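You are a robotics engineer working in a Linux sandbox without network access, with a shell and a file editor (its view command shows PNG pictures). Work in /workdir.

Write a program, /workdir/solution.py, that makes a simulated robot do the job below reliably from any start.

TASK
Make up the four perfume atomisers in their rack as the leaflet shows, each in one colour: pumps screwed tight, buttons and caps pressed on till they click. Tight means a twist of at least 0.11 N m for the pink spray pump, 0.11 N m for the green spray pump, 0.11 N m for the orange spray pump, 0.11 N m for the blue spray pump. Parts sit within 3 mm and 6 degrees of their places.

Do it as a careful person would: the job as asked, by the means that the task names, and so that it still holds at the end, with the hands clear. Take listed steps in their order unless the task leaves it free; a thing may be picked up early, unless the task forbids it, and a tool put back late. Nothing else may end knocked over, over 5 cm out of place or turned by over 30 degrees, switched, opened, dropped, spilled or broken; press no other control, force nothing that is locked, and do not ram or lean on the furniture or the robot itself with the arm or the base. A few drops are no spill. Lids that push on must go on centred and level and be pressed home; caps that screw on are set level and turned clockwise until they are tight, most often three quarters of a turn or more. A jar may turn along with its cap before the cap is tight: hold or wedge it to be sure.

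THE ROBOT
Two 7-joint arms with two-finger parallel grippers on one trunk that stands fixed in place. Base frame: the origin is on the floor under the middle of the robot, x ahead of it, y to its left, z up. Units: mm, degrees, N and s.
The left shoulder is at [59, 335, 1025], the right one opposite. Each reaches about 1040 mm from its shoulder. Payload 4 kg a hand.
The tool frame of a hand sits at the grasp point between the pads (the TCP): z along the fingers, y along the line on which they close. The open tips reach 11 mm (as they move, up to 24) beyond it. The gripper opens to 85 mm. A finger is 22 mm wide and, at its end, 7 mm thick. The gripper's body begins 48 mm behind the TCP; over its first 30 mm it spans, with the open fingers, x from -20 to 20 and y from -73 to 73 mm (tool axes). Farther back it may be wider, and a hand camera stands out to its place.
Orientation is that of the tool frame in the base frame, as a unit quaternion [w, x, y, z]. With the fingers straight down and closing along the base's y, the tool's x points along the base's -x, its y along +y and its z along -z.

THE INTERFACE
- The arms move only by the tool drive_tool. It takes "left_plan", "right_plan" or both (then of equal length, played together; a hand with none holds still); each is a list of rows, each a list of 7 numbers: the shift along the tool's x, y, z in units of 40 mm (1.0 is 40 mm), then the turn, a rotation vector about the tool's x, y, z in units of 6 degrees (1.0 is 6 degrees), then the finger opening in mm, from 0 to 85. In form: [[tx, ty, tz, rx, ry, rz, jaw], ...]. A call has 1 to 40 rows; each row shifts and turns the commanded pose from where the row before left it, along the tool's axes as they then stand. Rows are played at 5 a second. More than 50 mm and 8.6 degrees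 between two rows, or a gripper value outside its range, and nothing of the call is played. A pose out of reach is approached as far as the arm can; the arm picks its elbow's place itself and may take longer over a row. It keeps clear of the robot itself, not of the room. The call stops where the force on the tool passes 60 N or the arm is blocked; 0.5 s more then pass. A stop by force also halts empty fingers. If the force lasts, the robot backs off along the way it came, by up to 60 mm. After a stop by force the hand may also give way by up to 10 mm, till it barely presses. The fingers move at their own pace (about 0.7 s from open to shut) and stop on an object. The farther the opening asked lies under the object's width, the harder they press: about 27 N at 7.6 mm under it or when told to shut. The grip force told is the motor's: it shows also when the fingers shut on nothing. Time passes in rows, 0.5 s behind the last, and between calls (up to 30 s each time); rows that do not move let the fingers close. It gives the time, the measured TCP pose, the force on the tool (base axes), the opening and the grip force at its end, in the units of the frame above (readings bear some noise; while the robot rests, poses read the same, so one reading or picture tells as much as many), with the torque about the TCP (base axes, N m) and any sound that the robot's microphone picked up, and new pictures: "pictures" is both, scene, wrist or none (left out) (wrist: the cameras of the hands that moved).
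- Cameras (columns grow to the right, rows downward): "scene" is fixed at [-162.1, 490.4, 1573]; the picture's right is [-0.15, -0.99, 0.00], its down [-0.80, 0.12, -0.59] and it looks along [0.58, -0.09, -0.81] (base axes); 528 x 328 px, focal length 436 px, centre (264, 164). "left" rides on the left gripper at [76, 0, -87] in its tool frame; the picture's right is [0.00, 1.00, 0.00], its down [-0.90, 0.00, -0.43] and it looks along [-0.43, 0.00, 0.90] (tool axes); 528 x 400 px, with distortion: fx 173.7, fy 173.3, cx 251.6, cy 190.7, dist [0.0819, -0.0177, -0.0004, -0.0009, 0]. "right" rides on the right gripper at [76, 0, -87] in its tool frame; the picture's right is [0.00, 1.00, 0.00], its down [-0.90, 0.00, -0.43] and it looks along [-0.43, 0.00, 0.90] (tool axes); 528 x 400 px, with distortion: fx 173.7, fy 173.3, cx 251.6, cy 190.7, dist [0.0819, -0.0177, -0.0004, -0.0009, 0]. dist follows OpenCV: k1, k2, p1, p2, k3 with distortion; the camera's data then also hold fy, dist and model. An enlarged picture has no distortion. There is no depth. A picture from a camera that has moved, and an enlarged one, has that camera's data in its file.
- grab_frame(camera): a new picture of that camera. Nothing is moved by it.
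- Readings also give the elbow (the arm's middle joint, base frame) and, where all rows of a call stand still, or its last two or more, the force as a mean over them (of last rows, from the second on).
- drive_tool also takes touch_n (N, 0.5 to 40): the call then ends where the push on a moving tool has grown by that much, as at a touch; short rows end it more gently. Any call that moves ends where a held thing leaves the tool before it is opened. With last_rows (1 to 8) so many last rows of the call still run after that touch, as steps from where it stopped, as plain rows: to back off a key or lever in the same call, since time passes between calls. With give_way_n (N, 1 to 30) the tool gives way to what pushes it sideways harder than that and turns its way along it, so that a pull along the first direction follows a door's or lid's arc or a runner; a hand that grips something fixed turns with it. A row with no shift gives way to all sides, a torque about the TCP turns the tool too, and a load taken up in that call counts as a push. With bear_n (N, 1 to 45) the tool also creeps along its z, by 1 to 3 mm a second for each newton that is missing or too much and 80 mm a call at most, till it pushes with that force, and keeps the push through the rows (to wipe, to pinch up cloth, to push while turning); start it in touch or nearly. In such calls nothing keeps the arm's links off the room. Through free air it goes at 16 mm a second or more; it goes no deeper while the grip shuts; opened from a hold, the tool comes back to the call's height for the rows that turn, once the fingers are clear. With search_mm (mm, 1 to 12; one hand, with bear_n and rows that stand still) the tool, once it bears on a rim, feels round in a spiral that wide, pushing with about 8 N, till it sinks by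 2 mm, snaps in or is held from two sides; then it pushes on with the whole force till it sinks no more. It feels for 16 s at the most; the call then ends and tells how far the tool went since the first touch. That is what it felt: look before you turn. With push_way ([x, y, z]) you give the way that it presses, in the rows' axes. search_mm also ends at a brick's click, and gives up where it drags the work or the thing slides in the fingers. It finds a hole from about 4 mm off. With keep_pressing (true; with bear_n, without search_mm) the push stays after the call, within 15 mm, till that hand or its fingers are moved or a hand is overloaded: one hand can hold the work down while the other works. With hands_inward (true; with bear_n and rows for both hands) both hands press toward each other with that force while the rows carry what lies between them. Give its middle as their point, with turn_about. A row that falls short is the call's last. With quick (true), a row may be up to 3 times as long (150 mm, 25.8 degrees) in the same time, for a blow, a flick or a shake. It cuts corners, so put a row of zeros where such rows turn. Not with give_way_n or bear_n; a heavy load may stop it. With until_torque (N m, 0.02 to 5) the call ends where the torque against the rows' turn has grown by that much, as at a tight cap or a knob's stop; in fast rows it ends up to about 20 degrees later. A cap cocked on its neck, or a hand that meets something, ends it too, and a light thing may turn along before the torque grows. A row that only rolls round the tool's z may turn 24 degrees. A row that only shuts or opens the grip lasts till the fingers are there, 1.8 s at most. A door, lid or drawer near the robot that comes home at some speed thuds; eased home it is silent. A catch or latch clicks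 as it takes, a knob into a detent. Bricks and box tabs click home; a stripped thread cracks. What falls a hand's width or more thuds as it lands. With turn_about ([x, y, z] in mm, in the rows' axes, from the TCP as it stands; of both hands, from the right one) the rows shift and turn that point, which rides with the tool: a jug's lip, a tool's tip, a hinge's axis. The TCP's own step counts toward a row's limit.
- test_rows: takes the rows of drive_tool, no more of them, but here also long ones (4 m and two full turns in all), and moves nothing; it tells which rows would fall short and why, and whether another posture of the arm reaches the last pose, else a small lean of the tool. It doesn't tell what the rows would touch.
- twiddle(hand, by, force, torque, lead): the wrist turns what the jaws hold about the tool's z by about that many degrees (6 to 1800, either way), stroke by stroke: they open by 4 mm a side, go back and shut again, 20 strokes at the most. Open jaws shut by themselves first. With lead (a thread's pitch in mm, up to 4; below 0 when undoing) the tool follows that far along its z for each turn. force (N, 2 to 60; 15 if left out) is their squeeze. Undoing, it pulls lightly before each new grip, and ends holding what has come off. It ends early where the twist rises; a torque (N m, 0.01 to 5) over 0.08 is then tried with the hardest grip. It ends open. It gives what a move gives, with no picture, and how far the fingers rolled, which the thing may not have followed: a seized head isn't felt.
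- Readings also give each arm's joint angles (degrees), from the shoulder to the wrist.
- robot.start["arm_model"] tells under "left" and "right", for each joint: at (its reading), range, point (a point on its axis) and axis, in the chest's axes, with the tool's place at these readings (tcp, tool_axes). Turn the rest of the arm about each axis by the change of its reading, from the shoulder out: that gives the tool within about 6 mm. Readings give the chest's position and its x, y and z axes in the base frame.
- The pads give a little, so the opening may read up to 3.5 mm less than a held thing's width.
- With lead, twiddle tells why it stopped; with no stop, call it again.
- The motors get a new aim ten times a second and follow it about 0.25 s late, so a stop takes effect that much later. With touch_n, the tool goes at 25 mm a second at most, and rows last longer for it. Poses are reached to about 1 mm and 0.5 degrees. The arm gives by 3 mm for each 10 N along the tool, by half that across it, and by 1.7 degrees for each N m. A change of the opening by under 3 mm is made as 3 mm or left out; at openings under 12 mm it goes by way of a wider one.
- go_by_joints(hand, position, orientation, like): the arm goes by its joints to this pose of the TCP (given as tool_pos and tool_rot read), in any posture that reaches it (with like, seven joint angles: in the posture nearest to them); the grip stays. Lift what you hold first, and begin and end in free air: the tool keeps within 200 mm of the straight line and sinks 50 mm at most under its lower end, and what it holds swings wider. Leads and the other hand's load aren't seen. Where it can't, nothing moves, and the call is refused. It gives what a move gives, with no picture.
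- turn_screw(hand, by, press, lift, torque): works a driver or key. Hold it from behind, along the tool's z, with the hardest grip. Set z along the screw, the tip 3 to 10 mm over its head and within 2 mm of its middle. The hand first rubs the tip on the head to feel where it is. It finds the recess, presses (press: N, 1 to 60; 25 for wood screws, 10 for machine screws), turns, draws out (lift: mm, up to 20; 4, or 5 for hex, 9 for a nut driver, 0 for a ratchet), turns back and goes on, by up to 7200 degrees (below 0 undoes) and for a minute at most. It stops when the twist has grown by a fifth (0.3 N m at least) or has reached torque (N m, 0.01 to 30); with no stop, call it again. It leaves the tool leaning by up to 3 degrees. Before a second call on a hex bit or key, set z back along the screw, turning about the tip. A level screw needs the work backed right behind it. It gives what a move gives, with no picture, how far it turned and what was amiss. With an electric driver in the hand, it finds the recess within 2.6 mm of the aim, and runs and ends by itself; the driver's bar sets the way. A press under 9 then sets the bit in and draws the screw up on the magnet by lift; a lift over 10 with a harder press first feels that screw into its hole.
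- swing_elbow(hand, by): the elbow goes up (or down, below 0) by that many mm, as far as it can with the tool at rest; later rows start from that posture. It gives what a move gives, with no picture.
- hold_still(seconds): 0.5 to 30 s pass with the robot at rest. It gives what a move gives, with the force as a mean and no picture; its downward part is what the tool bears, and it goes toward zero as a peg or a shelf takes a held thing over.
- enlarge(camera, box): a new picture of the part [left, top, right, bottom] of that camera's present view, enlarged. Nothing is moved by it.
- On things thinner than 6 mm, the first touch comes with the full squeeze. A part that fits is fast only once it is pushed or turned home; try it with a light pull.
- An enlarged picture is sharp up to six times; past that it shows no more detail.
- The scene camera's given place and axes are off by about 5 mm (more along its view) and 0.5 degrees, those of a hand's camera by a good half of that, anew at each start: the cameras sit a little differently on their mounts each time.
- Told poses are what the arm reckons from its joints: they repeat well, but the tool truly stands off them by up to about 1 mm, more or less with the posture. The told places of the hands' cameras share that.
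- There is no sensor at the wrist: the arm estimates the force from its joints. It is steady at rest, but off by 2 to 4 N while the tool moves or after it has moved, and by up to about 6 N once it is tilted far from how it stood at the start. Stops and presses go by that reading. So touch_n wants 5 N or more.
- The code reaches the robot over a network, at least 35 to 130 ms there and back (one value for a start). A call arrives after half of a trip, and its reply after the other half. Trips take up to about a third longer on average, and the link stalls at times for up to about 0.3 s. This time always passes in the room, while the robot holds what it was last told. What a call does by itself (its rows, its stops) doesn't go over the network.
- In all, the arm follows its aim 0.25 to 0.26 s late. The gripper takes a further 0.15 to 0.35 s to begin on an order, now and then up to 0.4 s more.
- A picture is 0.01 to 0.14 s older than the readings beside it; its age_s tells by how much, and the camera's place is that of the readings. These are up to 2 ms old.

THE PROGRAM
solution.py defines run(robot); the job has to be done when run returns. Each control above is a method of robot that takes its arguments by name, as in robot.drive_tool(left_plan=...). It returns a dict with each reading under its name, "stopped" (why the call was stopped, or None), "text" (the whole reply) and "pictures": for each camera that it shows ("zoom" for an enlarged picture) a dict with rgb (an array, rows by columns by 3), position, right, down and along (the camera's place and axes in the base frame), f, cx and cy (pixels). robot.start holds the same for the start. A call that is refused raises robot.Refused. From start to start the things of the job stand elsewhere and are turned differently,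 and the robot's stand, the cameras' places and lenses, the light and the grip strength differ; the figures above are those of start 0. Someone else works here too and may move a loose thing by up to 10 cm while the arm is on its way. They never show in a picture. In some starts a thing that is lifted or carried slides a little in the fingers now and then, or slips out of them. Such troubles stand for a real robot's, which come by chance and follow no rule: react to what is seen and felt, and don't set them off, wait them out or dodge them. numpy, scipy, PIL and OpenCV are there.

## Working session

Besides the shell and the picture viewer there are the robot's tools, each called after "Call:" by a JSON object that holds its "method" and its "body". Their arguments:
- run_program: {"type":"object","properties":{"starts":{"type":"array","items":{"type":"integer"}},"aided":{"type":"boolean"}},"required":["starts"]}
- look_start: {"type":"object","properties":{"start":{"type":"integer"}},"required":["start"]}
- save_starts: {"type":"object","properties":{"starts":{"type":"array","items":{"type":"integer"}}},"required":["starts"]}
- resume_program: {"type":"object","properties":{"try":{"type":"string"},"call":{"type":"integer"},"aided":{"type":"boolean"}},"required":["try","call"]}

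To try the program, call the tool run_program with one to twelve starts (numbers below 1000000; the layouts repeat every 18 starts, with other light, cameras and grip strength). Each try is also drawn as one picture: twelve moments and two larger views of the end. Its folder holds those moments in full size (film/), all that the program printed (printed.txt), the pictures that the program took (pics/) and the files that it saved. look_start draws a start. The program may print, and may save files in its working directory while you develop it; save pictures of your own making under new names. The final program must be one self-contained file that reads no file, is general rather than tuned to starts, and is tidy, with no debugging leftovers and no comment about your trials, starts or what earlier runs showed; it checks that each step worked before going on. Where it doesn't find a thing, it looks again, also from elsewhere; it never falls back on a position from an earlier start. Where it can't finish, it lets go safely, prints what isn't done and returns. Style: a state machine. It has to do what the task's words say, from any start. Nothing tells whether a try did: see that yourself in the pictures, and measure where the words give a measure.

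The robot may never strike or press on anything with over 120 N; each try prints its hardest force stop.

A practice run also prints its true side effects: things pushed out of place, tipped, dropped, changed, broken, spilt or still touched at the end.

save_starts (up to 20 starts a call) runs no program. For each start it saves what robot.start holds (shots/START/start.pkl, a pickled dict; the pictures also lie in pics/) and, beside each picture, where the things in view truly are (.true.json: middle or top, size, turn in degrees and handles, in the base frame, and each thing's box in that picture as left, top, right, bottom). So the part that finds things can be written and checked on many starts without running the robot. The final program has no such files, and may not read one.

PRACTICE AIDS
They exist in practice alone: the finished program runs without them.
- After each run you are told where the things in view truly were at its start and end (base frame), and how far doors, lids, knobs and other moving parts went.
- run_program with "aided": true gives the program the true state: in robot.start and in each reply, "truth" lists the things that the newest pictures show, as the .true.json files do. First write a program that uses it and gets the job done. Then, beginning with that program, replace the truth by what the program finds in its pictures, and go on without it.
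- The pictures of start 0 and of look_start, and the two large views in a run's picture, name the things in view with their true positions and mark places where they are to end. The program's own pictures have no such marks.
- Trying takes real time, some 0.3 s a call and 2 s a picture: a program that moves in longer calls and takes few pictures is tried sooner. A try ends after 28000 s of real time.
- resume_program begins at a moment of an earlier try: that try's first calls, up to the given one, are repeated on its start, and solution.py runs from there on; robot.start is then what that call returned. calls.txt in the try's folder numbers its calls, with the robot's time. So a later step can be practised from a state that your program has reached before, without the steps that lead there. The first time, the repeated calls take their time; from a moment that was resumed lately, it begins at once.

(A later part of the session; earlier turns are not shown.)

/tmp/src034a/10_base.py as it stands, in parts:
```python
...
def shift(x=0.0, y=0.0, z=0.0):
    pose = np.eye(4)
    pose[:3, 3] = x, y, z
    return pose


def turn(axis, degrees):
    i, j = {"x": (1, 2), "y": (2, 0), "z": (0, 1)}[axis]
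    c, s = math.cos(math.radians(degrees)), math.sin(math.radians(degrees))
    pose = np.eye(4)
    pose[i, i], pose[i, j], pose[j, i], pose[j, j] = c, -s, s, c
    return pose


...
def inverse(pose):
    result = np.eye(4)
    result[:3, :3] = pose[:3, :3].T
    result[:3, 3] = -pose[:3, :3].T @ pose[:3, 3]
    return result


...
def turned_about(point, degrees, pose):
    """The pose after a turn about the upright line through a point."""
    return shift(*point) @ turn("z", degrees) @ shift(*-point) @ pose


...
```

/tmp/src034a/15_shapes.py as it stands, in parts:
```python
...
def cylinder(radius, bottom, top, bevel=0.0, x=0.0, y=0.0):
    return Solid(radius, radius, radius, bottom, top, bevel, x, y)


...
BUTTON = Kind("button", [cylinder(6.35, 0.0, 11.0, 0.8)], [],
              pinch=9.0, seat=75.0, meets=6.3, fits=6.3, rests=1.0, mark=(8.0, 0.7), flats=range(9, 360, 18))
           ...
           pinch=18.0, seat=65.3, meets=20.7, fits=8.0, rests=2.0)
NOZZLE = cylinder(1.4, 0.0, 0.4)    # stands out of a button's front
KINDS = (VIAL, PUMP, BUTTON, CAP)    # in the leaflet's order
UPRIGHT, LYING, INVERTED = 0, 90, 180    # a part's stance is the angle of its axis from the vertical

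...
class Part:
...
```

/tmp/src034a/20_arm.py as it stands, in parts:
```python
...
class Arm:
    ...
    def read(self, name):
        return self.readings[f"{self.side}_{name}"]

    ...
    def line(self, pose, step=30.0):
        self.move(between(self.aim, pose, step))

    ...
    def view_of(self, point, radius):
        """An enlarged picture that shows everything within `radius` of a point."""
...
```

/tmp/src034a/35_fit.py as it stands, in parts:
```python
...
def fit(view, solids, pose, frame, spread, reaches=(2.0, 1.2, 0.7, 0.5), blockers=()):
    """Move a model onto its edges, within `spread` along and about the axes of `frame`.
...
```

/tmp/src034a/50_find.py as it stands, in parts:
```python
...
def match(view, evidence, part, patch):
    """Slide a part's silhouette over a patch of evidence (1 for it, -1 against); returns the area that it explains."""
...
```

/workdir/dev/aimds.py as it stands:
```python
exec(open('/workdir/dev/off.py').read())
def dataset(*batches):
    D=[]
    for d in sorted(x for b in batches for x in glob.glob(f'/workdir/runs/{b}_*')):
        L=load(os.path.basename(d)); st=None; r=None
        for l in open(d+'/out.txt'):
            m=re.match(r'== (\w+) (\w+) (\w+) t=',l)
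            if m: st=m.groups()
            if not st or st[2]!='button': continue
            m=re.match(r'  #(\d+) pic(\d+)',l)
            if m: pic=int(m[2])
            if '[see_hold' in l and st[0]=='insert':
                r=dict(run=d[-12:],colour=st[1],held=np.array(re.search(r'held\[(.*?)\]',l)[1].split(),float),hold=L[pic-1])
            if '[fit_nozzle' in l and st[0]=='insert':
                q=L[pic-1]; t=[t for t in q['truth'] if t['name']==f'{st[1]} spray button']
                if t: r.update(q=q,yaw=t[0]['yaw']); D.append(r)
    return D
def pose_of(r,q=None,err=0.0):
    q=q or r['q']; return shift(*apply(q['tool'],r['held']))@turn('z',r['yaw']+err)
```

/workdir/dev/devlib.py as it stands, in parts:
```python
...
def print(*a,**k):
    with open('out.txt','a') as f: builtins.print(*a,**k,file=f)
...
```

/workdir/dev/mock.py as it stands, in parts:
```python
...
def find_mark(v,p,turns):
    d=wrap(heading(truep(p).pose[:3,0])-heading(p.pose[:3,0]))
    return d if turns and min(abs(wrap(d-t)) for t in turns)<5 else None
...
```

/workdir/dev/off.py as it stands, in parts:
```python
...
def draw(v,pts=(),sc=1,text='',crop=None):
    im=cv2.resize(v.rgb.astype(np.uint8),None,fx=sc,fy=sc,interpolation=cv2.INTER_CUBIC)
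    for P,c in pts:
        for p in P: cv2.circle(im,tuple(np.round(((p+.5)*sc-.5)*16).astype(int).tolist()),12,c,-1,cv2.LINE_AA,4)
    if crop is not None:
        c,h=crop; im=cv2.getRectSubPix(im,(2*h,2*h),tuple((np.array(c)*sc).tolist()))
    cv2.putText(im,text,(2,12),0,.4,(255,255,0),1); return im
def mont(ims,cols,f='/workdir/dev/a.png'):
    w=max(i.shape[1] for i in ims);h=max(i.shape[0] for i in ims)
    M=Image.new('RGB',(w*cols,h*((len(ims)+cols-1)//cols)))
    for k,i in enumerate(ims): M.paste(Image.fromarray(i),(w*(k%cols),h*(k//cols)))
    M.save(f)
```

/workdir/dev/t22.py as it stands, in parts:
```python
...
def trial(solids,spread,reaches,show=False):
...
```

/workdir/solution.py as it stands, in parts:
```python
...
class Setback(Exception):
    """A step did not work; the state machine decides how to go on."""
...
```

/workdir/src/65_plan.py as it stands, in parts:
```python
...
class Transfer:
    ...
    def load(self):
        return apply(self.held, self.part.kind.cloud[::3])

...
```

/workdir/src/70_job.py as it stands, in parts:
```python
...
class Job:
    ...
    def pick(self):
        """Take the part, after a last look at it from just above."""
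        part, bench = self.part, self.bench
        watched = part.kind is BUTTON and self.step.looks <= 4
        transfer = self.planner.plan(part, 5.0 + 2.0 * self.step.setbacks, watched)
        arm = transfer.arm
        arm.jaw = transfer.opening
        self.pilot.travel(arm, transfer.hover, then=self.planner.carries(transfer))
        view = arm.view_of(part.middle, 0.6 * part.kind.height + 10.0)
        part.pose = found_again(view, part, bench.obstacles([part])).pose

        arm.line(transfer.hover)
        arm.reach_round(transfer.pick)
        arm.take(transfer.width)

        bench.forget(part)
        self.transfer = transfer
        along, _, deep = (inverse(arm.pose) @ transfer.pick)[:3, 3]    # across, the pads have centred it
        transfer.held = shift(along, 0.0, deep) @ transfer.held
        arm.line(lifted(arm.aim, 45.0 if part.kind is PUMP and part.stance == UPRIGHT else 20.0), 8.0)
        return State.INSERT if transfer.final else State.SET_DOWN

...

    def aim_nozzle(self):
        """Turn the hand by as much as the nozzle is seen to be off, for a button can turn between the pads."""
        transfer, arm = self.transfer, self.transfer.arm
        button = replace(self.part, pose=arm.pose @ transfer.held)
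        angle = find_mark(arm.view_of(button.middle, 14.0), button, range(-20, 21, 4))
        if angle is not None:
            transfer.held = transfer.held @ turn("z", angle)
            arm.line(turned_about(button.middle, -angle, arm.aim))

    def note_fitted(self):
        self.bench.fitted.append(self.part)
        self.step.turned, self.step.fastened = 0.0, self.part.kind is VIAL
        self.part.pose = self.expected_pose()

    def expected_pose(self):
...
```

View /workdir/dev/a.png

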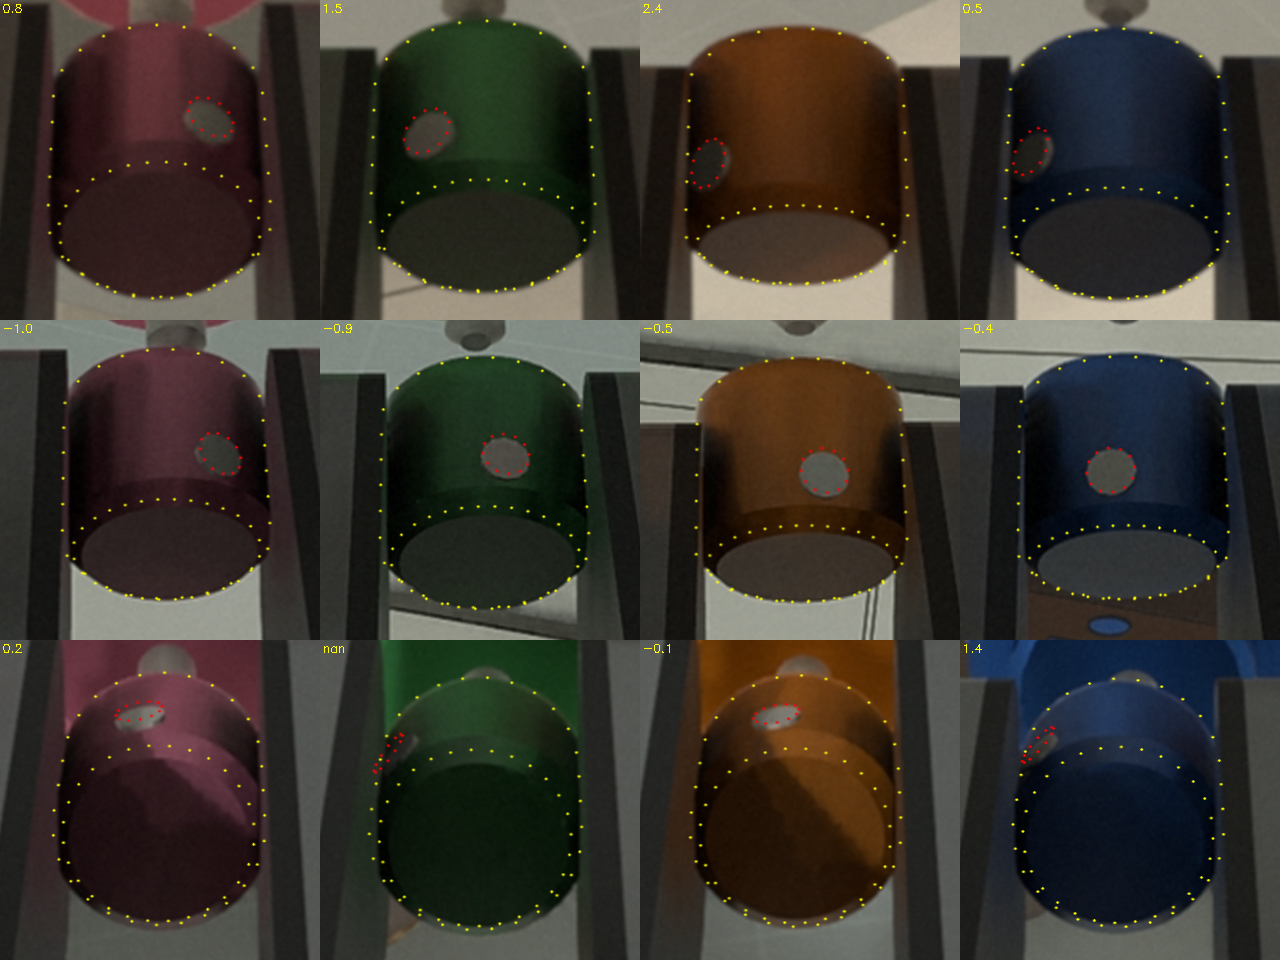

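```bash
cd /workdir; cat > dev/t23.py <<'E'
__name__='x'
exec(open('/workdir/dev/t22.py').read())
for rad in (5.1,5.2,5.3,5.4):
    T=cylinder(rad,11,11)
    print('top',rad,*trial([T],[1,.5,0,0,0,0],(.7,.5,.4)))
    for R in (6.2,6.3):
        print('both',rad,R,*trial([T,cylinder(R,0,11,R-rad)],[1,.5,1,0,0,0],(.7,.5,.4)))
trial([cylinder(5.3,11,11)],[1,.5,0,0,0,0],(.7,.5,.4),True)
E
python3 dev/t23.py
```

```text
top 5.1 rms 2.21 max 3.6 sup 0.78 [ 1.9  0.   3.6  3.2 -2.2 -1.5  0.4 -1.  -1.9 -3.3  0.9  2.2 -1.9  3.3 -1.9]
both 5.1 6.2 rms 1.04 max 2.0 sup 0.76 [-0.1  2.   0.9  0.9  0.7 -0.1  0.2  1.3 -0.4 -1.6 -0.7 -1.4  1.6  0.9  0.5]
both 5.1 6.3 rms 1.24 max 2.1 sup 0.74 [ 0.9  1.3  2.1  1.6 -0.4 -0.8  0.4  0.2 -1.1 -2.1 -0.6 -0.4  1.5  1.8 -1. ]
top 5.2 rms 1.29 max 2.3 sup 0.90 [ 0.6  1.6  2.3  1.7 -0.8 -0.6  0.8  0.1 -1.1 -2.2  0.4  1.  -0.9  1.9 -0.9]
both 5.2 6.2 rms 0.95 max 1.9 sup 0.82 [-0.4  1.9  0.7  0.2  0.6  0.1  0.4  1.  -0.6 -1.7 -1.  -1.5  0.8  1.   0.1]
both 5.2 6.3 rms 1.00 max 2.0 sup 0.80 [ 0.1  1.5  1.7  0.1 -0.3 -0.3  0.7  0.3 -0.3 -2.  -0.8 -0.4  0.9  1.7 -0.7]
top 5.3 rms 0.65 max 1.2 sup 0.94 [-0.7  1.2  1.   0.5  0.2  0.1  0.9  1.   0.1 -0.9 -0.1 -0.5 -0.5  0.5 -0.1]
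both 5.3 6.2 rms 0.80 max 1.9 sup 0.83 [-0.8  1.9  0.6  0.2  0.6  0.3  0.4  1.1 -0.  -1.1 -0.3 -0.8  0.9  0.6  0.1]
both 5.3 6.3 rms 0.80 max 1.7 sup 0.82 [-1.   1.7  1.2  0.2 -0.  -0.   0.6  0.7  0.1 -1.  -0.3 -0.5  0.9  1.1 -0.2]
top 5.4 rms 0.64 max 1.4 sup 0.91 [-1.   1.1  0.7  0.4  0.3 -0.3  0.3  1.4  0.6 -0.   0.   0.   0.3  0.6  0.2]
both 5.4 6.2 rms 0.85 max 2.1 sup 0.83 [-0.7  2.1  0.7  0.2  0.6  0.2 -0.2  1.3 -0.  -0.4 -0.2 -0.3  1.4  0.7  0.4]
both 5.4 6.3 rms 0.78 max 1.7 sup 0.83 [-0.8  1.7  1.3  0.1 -0.  -0.5  0.1  0.6  0.1 -0.4 -0.2 -0.3  1.5  0.9 -0.1]
[[-0.28  0.04  0.15 -0.68  0.34 -0.67 -0.47 -0.02 -0.12 -0.48  0.04 -0.47 -0.62  0.13 -0.06]
 [-0.25  0.08 -0.35 -0.23  0.37  0.29  0.15  0.26 -0.01 -0.05 -0.18 -0.24  0.07 -0.27  0.23]
 [-0.    0.   -0.   -0.    0.   -0.   -0.   -0.   -0.   -0.   -0.   -0.   -0.   -0.   -0.  ]]
```

View /workdir/dev/a.png

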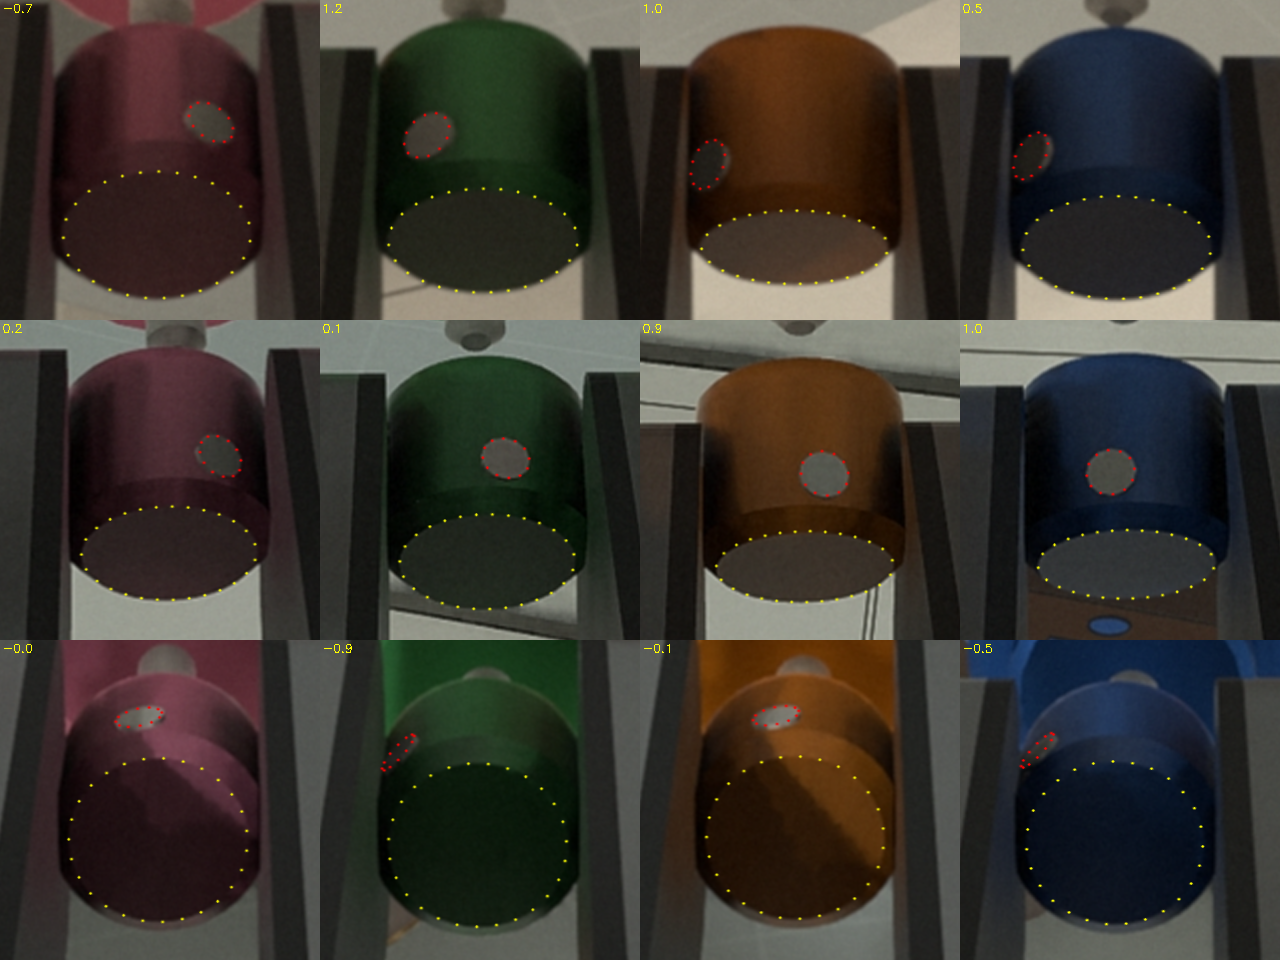

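```bash
cd /workdir; python3 - <<'E'
s=open('src/15_shapes.py').read()
s=s.replace("""NOZZLE = cylinder(1.4, 0.0, 0.4)    # stands out of a button's front
""","""NOZZLE = cylinder(1.4, 0.0, 0.4)    # stands out of a button's front
BUTTON_TOP = cylinder(5.35, BUTTON.height, BUTTON.height)    # the flat inside its bevel
""")
open('src/15_shapes.py','w').write(s)
s=open('src/70_job.py').read()
a=s.index("    def aim_nozzle(self):"); b=s.index("    def note_fitted(self):")
s=s[:a]+'''    def aim_nozzle(self):
        """Turn the hand by as much as the nozzle is seen to be off, for a button can turn between the pads."""
        transfer, arm = self.transfer, self.transfer.arm
        button = replace(self.part, pose=arm.pose @ transfer.held)
        view = arm.view_of(button.middle, 14.0)
        button.pose, support = fit(view, [BUTTON_TOP], button.pose, shift(*button.middle), [1, 1, 0, 0, 0, 0],
                                   (1.0, 0.7, 0.5, 0.4))
        angle = find_mark(view, button, range(-20, 21, 4)) if support > 0.6 else None
        if angle is not None:
            across = (inverse(arm.pose) @ button.pose - transfer.held)[1, 3]
            transfer.held = shift(y=across) @ transfer.held @ turn("z", angle)
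            arm.line(turned_about(button.middle, -angle, arm.aim))

'''+s[b:]
s=s.replace("self.step.looks <= 4","self.step.looks <= 6")
open('src/70_job.py','w').write(s)
E
cat > dev/t24.py <<'E'
exec(open('/workdir/dev/aimds.py').read())
D=dataset('035'); rng=np.random.default_rng(1); E=[]
for r in D:
    v=view(r['q'])
    for k in range(6):
        e=rng.uniform(-10,10); P=shift(*rng.normal(0,.2,3))@pose_of(r,err=e); b=Part(r['colour'],BUTTON,P)
        b.pose,s=fit(v,[BUTTON_TOP],P,shift(*b.middle),[1,1,0,0,0,0],(1.,.7,.5,.4))
        a=find_mark(v,b,range(-20,21,4)) if s>.6 else None
        E.append(np.nan if a is None else a+e)
E=np.array(E).reshape(-1,6); print(E.round(1).T, np.sqrt(np.nanmean(E**2)))
L=load('035_start139'); ims=[draw(view(q),text=str(q['i'])) for q in L if q['tag']=='check_orange_button']; mont(ims,2)
E
python3 dev/t24.py; grep -A24 "== check orange button" runs/035_start139/out.txt | grep -E "find_mark|fit<|fit_noz|settle" | cut -c1-170
```

```text
[[-1.3  1.3  0.7  0.2  0.8  0.2  0.9  1.3  0.1 -0.3 -0.2 -0.4 -0.3 -0.   0.1]
 [-1.2  1.5  0.7  0.3  0.6  0.3  1.3  1.2  0.2 -0.3 -0.2 -0.5 -0.5 -0.2  0.2]
 [-1.2  1.2  0.5  0.5  0.5  0.3  1.4  1.3  0.2 -0.4 -0.2 -0.2 -0.4  0.   0.2]
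 [-1.2  1.2  0.6  0.3  0.7  0.2  0.8  1.2  0.2 -0.3 -0.2 -0.4 -0.5  0.1  0.2]
 [-1.1  1.5  0.4  0.3  0.7  0.2  0.8  1.2  0.2 -0.4 -0.2 -0.4 -0.4  0.2  0.3]
 [-1.1  1.3  0.6  0.6  0.6  0.2  1.3  1.2  0.2 -0.3 -0.2 -0.3 -0.6  0.1  0.2]] 0.707045347891948
    [settle<fault_seen] sup 0.77 orange button mid[723.61  67.5  846.8 ] st0 yaw-90 top-44 sc1.00 d5.4 faced=True TRUE ([724.0, 67.0, 849.0], -95.0, 0) 
    [fit<fit_nozzle] sup 0.58 d[-0.  -0.   0.3] r[0.   0.   0.03] 
    [fit_nozzle<find_mark] -5.0 -> None 
    [find_mark<fault_seen] None of 11 str 0.7886552214622498 
    [settle<fault_seen] sup 0.80 orange button mid[723.84  67.56 846.8 ] st0 yaw-90 top-36 sc1.00 d5.4 faced=True TRUE ([724.0, 67.0, 849.0], -95.0, 0) 
    [fit<fit_nozzle] sup 0.58 d[0.01 0.06 0.26] r[ 0.    0.   -0.58] 
    [fit_nozzle<find_mark] -5.9 -> None 
    [find_mark<fault_seen] None of 11 str 0.7628071308135986 
```

View /workdir/dev/a.png

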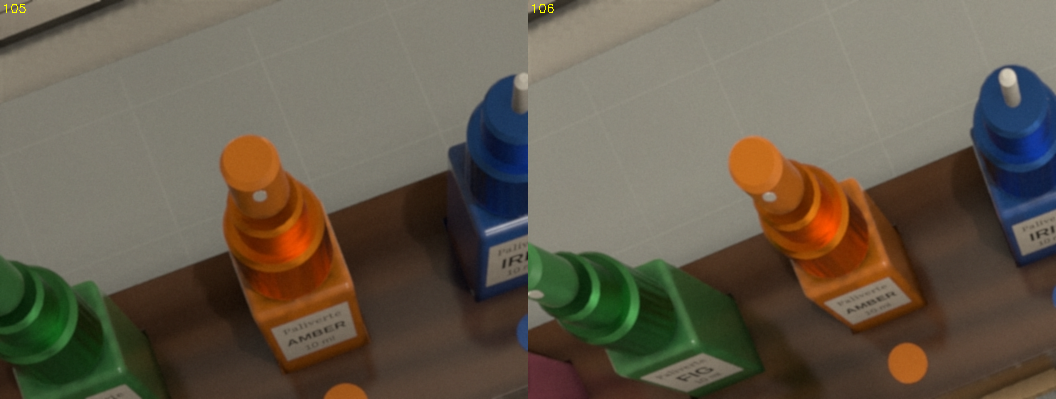

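```bash
cd /workdir; python3 - <<'E'
import re,glob
import numpy as np
w=lambda a:(a+180)%360-180
R=[]
for f in glob.glob('runs/0[123]*/out.txt'):
    last=None
    for l in open(f):
        m=re.match(r'== (\w+)',l)
        if m: st=m[1]
        m=re.search(r'\[settle<\w+\] sup \S+ \w+ button .* yaw(\S+) .*TRUE \(.*\], (\S+), ',l)
        if m: last=(float(m[1]),float(m[2]))
        m=re.search(r'\[fit<fit_nozzle\] sup (\S+)',l)
        if m: sup=float(m[1])
        m=re.search(r'\[fit_nozzle<find_mark\] (\S+) ->',l)
        if m and last and st in('face','check'): R.append((sup,w(last[0]+float(m[1])-last[1]),st=='face',f[5:17]))
A=np.array([r[:3] for r in R]); good=abs(A[:,1])<10
print(len(A),'good',np.sort(A[good,0])[:25],'\nbad',[(r[0],round(r[1]),r[3]) for r in R if abs(r[1])>=10])
E
```

```text
330 good [0.55 0.58 0.58 0.58 0.63 0.67 0.67 0.7  0.71 0.71 0.75 0.75 0.75 0.75
 0.78 0.79 0.8  0.8  0.82 0.83 0.83 0.85 0.87 0.88 0.88] 
bad [(0.56, -32, '018_start31/'), (0.45, 157, '018_start18/'), (0.84, 10, '031_start114')]
```

```bash
cd /workdir; python3 - <<'E'
s=open('src/70_job.py').read()
s=s.replace('''            arm.line(turned_about(button.middle, -angle, arm.aim))

''','''            arm.line(turned_about(button.middle, -angle, arm.aim))
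        elif self.step.setbacks < 2:
            raise Setback("its nozzle doesn't show where it should")

''')
open('src/70_job.py','w').write(s)
E
bash dev/build.sh; awk 'length>120' solution.py | wc -l; python3 -m pyflakes solution.py 2>/dev/null; diff <(cat /tmp/src033/*.py) solution.py; (C=1 python3 dev/mock.py 1 17 | cut -c1-200 | grep -v BT) & (MESS=3 C=1 python3 dev/mock.py 4 | cut -c1-200); wait
```

```text
0
222a223
> BUTTON_TOP = cylinder(5.35, BUTTON.height, BUTTON.height)    # the flat inside its bevel
1073a1075,1078
>     level = bench.pose[2, 3] + 15.0
>     for tint in tints.values():    # what a colour encloses, such as a label, belongs to the part
>         for hole, _, area in list(blobs(view, tint < 0.5, level)):
>             tint[hole & (area < 800)] = 1.0
1079c1084
<             for patch, point, area in list(blobs(view, evidence > 0, bench.pose[2, 3] + 15.0)):
---
>             for patch, point, area in list(blobs(view, evidence > 0, level)):
1284c1289
<         obstacles, shape = self.bench.obstacles(), hand_cloud(OPEN)
---
>         obstacles, shape = self.bench.obstacles(), moving_hand(OPEN, 20.0)
1322a1328
> BUTTON_LEANS = (-30, -20, *LEANS)    # a hand whose camera is on the robot's side reaches farthest with these
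1359a1366,1370
>     def shows_front(self):
>         """Whether the hand's camera sees the front of the held part."""
>         return -self.held[0, 1] > 0.5
> 
>     @property
1399a1411,1412
>     if part.kind is BUTTON and part.faced:
>         level = [(lean, lean) for lean in BUTTON_LEANS]
1414c1427
<     def plan(self, part, room):
---
>     def plan(self, part, room, watched):
1417c1430,1431
<         Where it seems too tight for any, the fingers are let feel whether it is.
---
>         Where it seems too tight for any, the fingers are let feel whether it is. A part that is to be watched is
>         rather turned on the board first than taken into the rack with its front out of the camera's sight.
1421c1435,1437
<             transfer = self.first_workable(self.into_rack(grasps)) or self.first_workable(self.onto_board(grasps))
---
>             direct = list(self.into_rack(grasps))
>             transfer = (self.first_workable(transfer for transfer in direct if transfer.shows_front or not watched)
>                         or self.first_workable(self.onto_board(grasps)) or self.first_workable(direct))
1738c1754
<                     if part.colour == step.colour and part.detail < 3.0 and part.score < 0.75]
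---
>                     if part.colour == step.colour and part.detail < 3.0 and part.score < 0.7 + 0.05 * step.looks]
1811c1827,1828
<         transfer = self.planner.plan(part, 5.0 + 2.0 * self.step.setbacks)
---
>         watched = part.kind is BUTTON and self.step.looks <= 6
>         transfer = self.planner.plan(part, 5.0 + 2.0 * self.step.setbacks, watched)
1906a1924,1925
>         if kind is BUTTON and transfer.shows_front:
>             self.aim_nozzle()
1921a1941,1955
> 
>     def aim_nozzle(self):
>         """Turn the hand by as much as the nozzle is seen to be off, for a button can turn between the pads."""
>         transfer, arm = self.transfer, self.transfer.arm
>         button = replace(self.part, pose=arm.pose @ transfer.held)
>         view = arm.view_of(button.middle, 14.0)
>         button.pose, support = fit(view, [BUTTON_TOP], button.pose, shift(*button.middle), [1, 1, 0, 0, 0, 0],
>                                    (1.0, 0.7, 0.5, 0.4))
>         angle = find_mark(view, button, range(-20, 21, 4)) if support > 0.6 else None
>         if angle is not None:
>             across = (inverse(arm.pose) @ button.pose - transfer.held)[1, 3]
>             transfer.held = shift(y=across) @ transfer.held @ turn("z", angle)
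>             arm.line(turned_about(button.middle, -angle, arm.aim))
>         elif self.step.setbacks < 2:
>             raise Setback("its nozzle doesn't show where it should")
All four atomisers are made up.
4 t 1432 cpu 31 margin 10.6 ('set_down orange cap', 'left', array([  4.,  67.,   7.,  42.,  -5., 106.,   3.])) clear 2.2 ('screw orange pump', 'right') {'pic': 161, 'survey': 1, 'set_down': 7, 'swingH
BT [('l', 47, -20, 23), ('l', -47, -20, 23), ('l', -47, -20, 25), ('r', 49, -30, 35)]
All four atomisers are made up.
1 t 1229 cpu 21 margin 15.5 ('face blue button', 'right', array([ 35.,  26.,  14., 136.,  25.,  -0., -44.])) clear 2.2 ('screw pink pump', 'right') {'pic': 137, 'swing': 2, 'survey': 1, 'set_down': 1,
All four atomisers are made up.
17 t 1182 cpu 25 margin 9.0 ('set_down blue vial', 'right', array([ 12.,  66.,  -4.,  36.,   3., 108.,  -1.])) clear 2.7 ('screw pink pump', 'right') {'pic': 136, 'survey': 1, 'set_down': 2, 'swing': 
```

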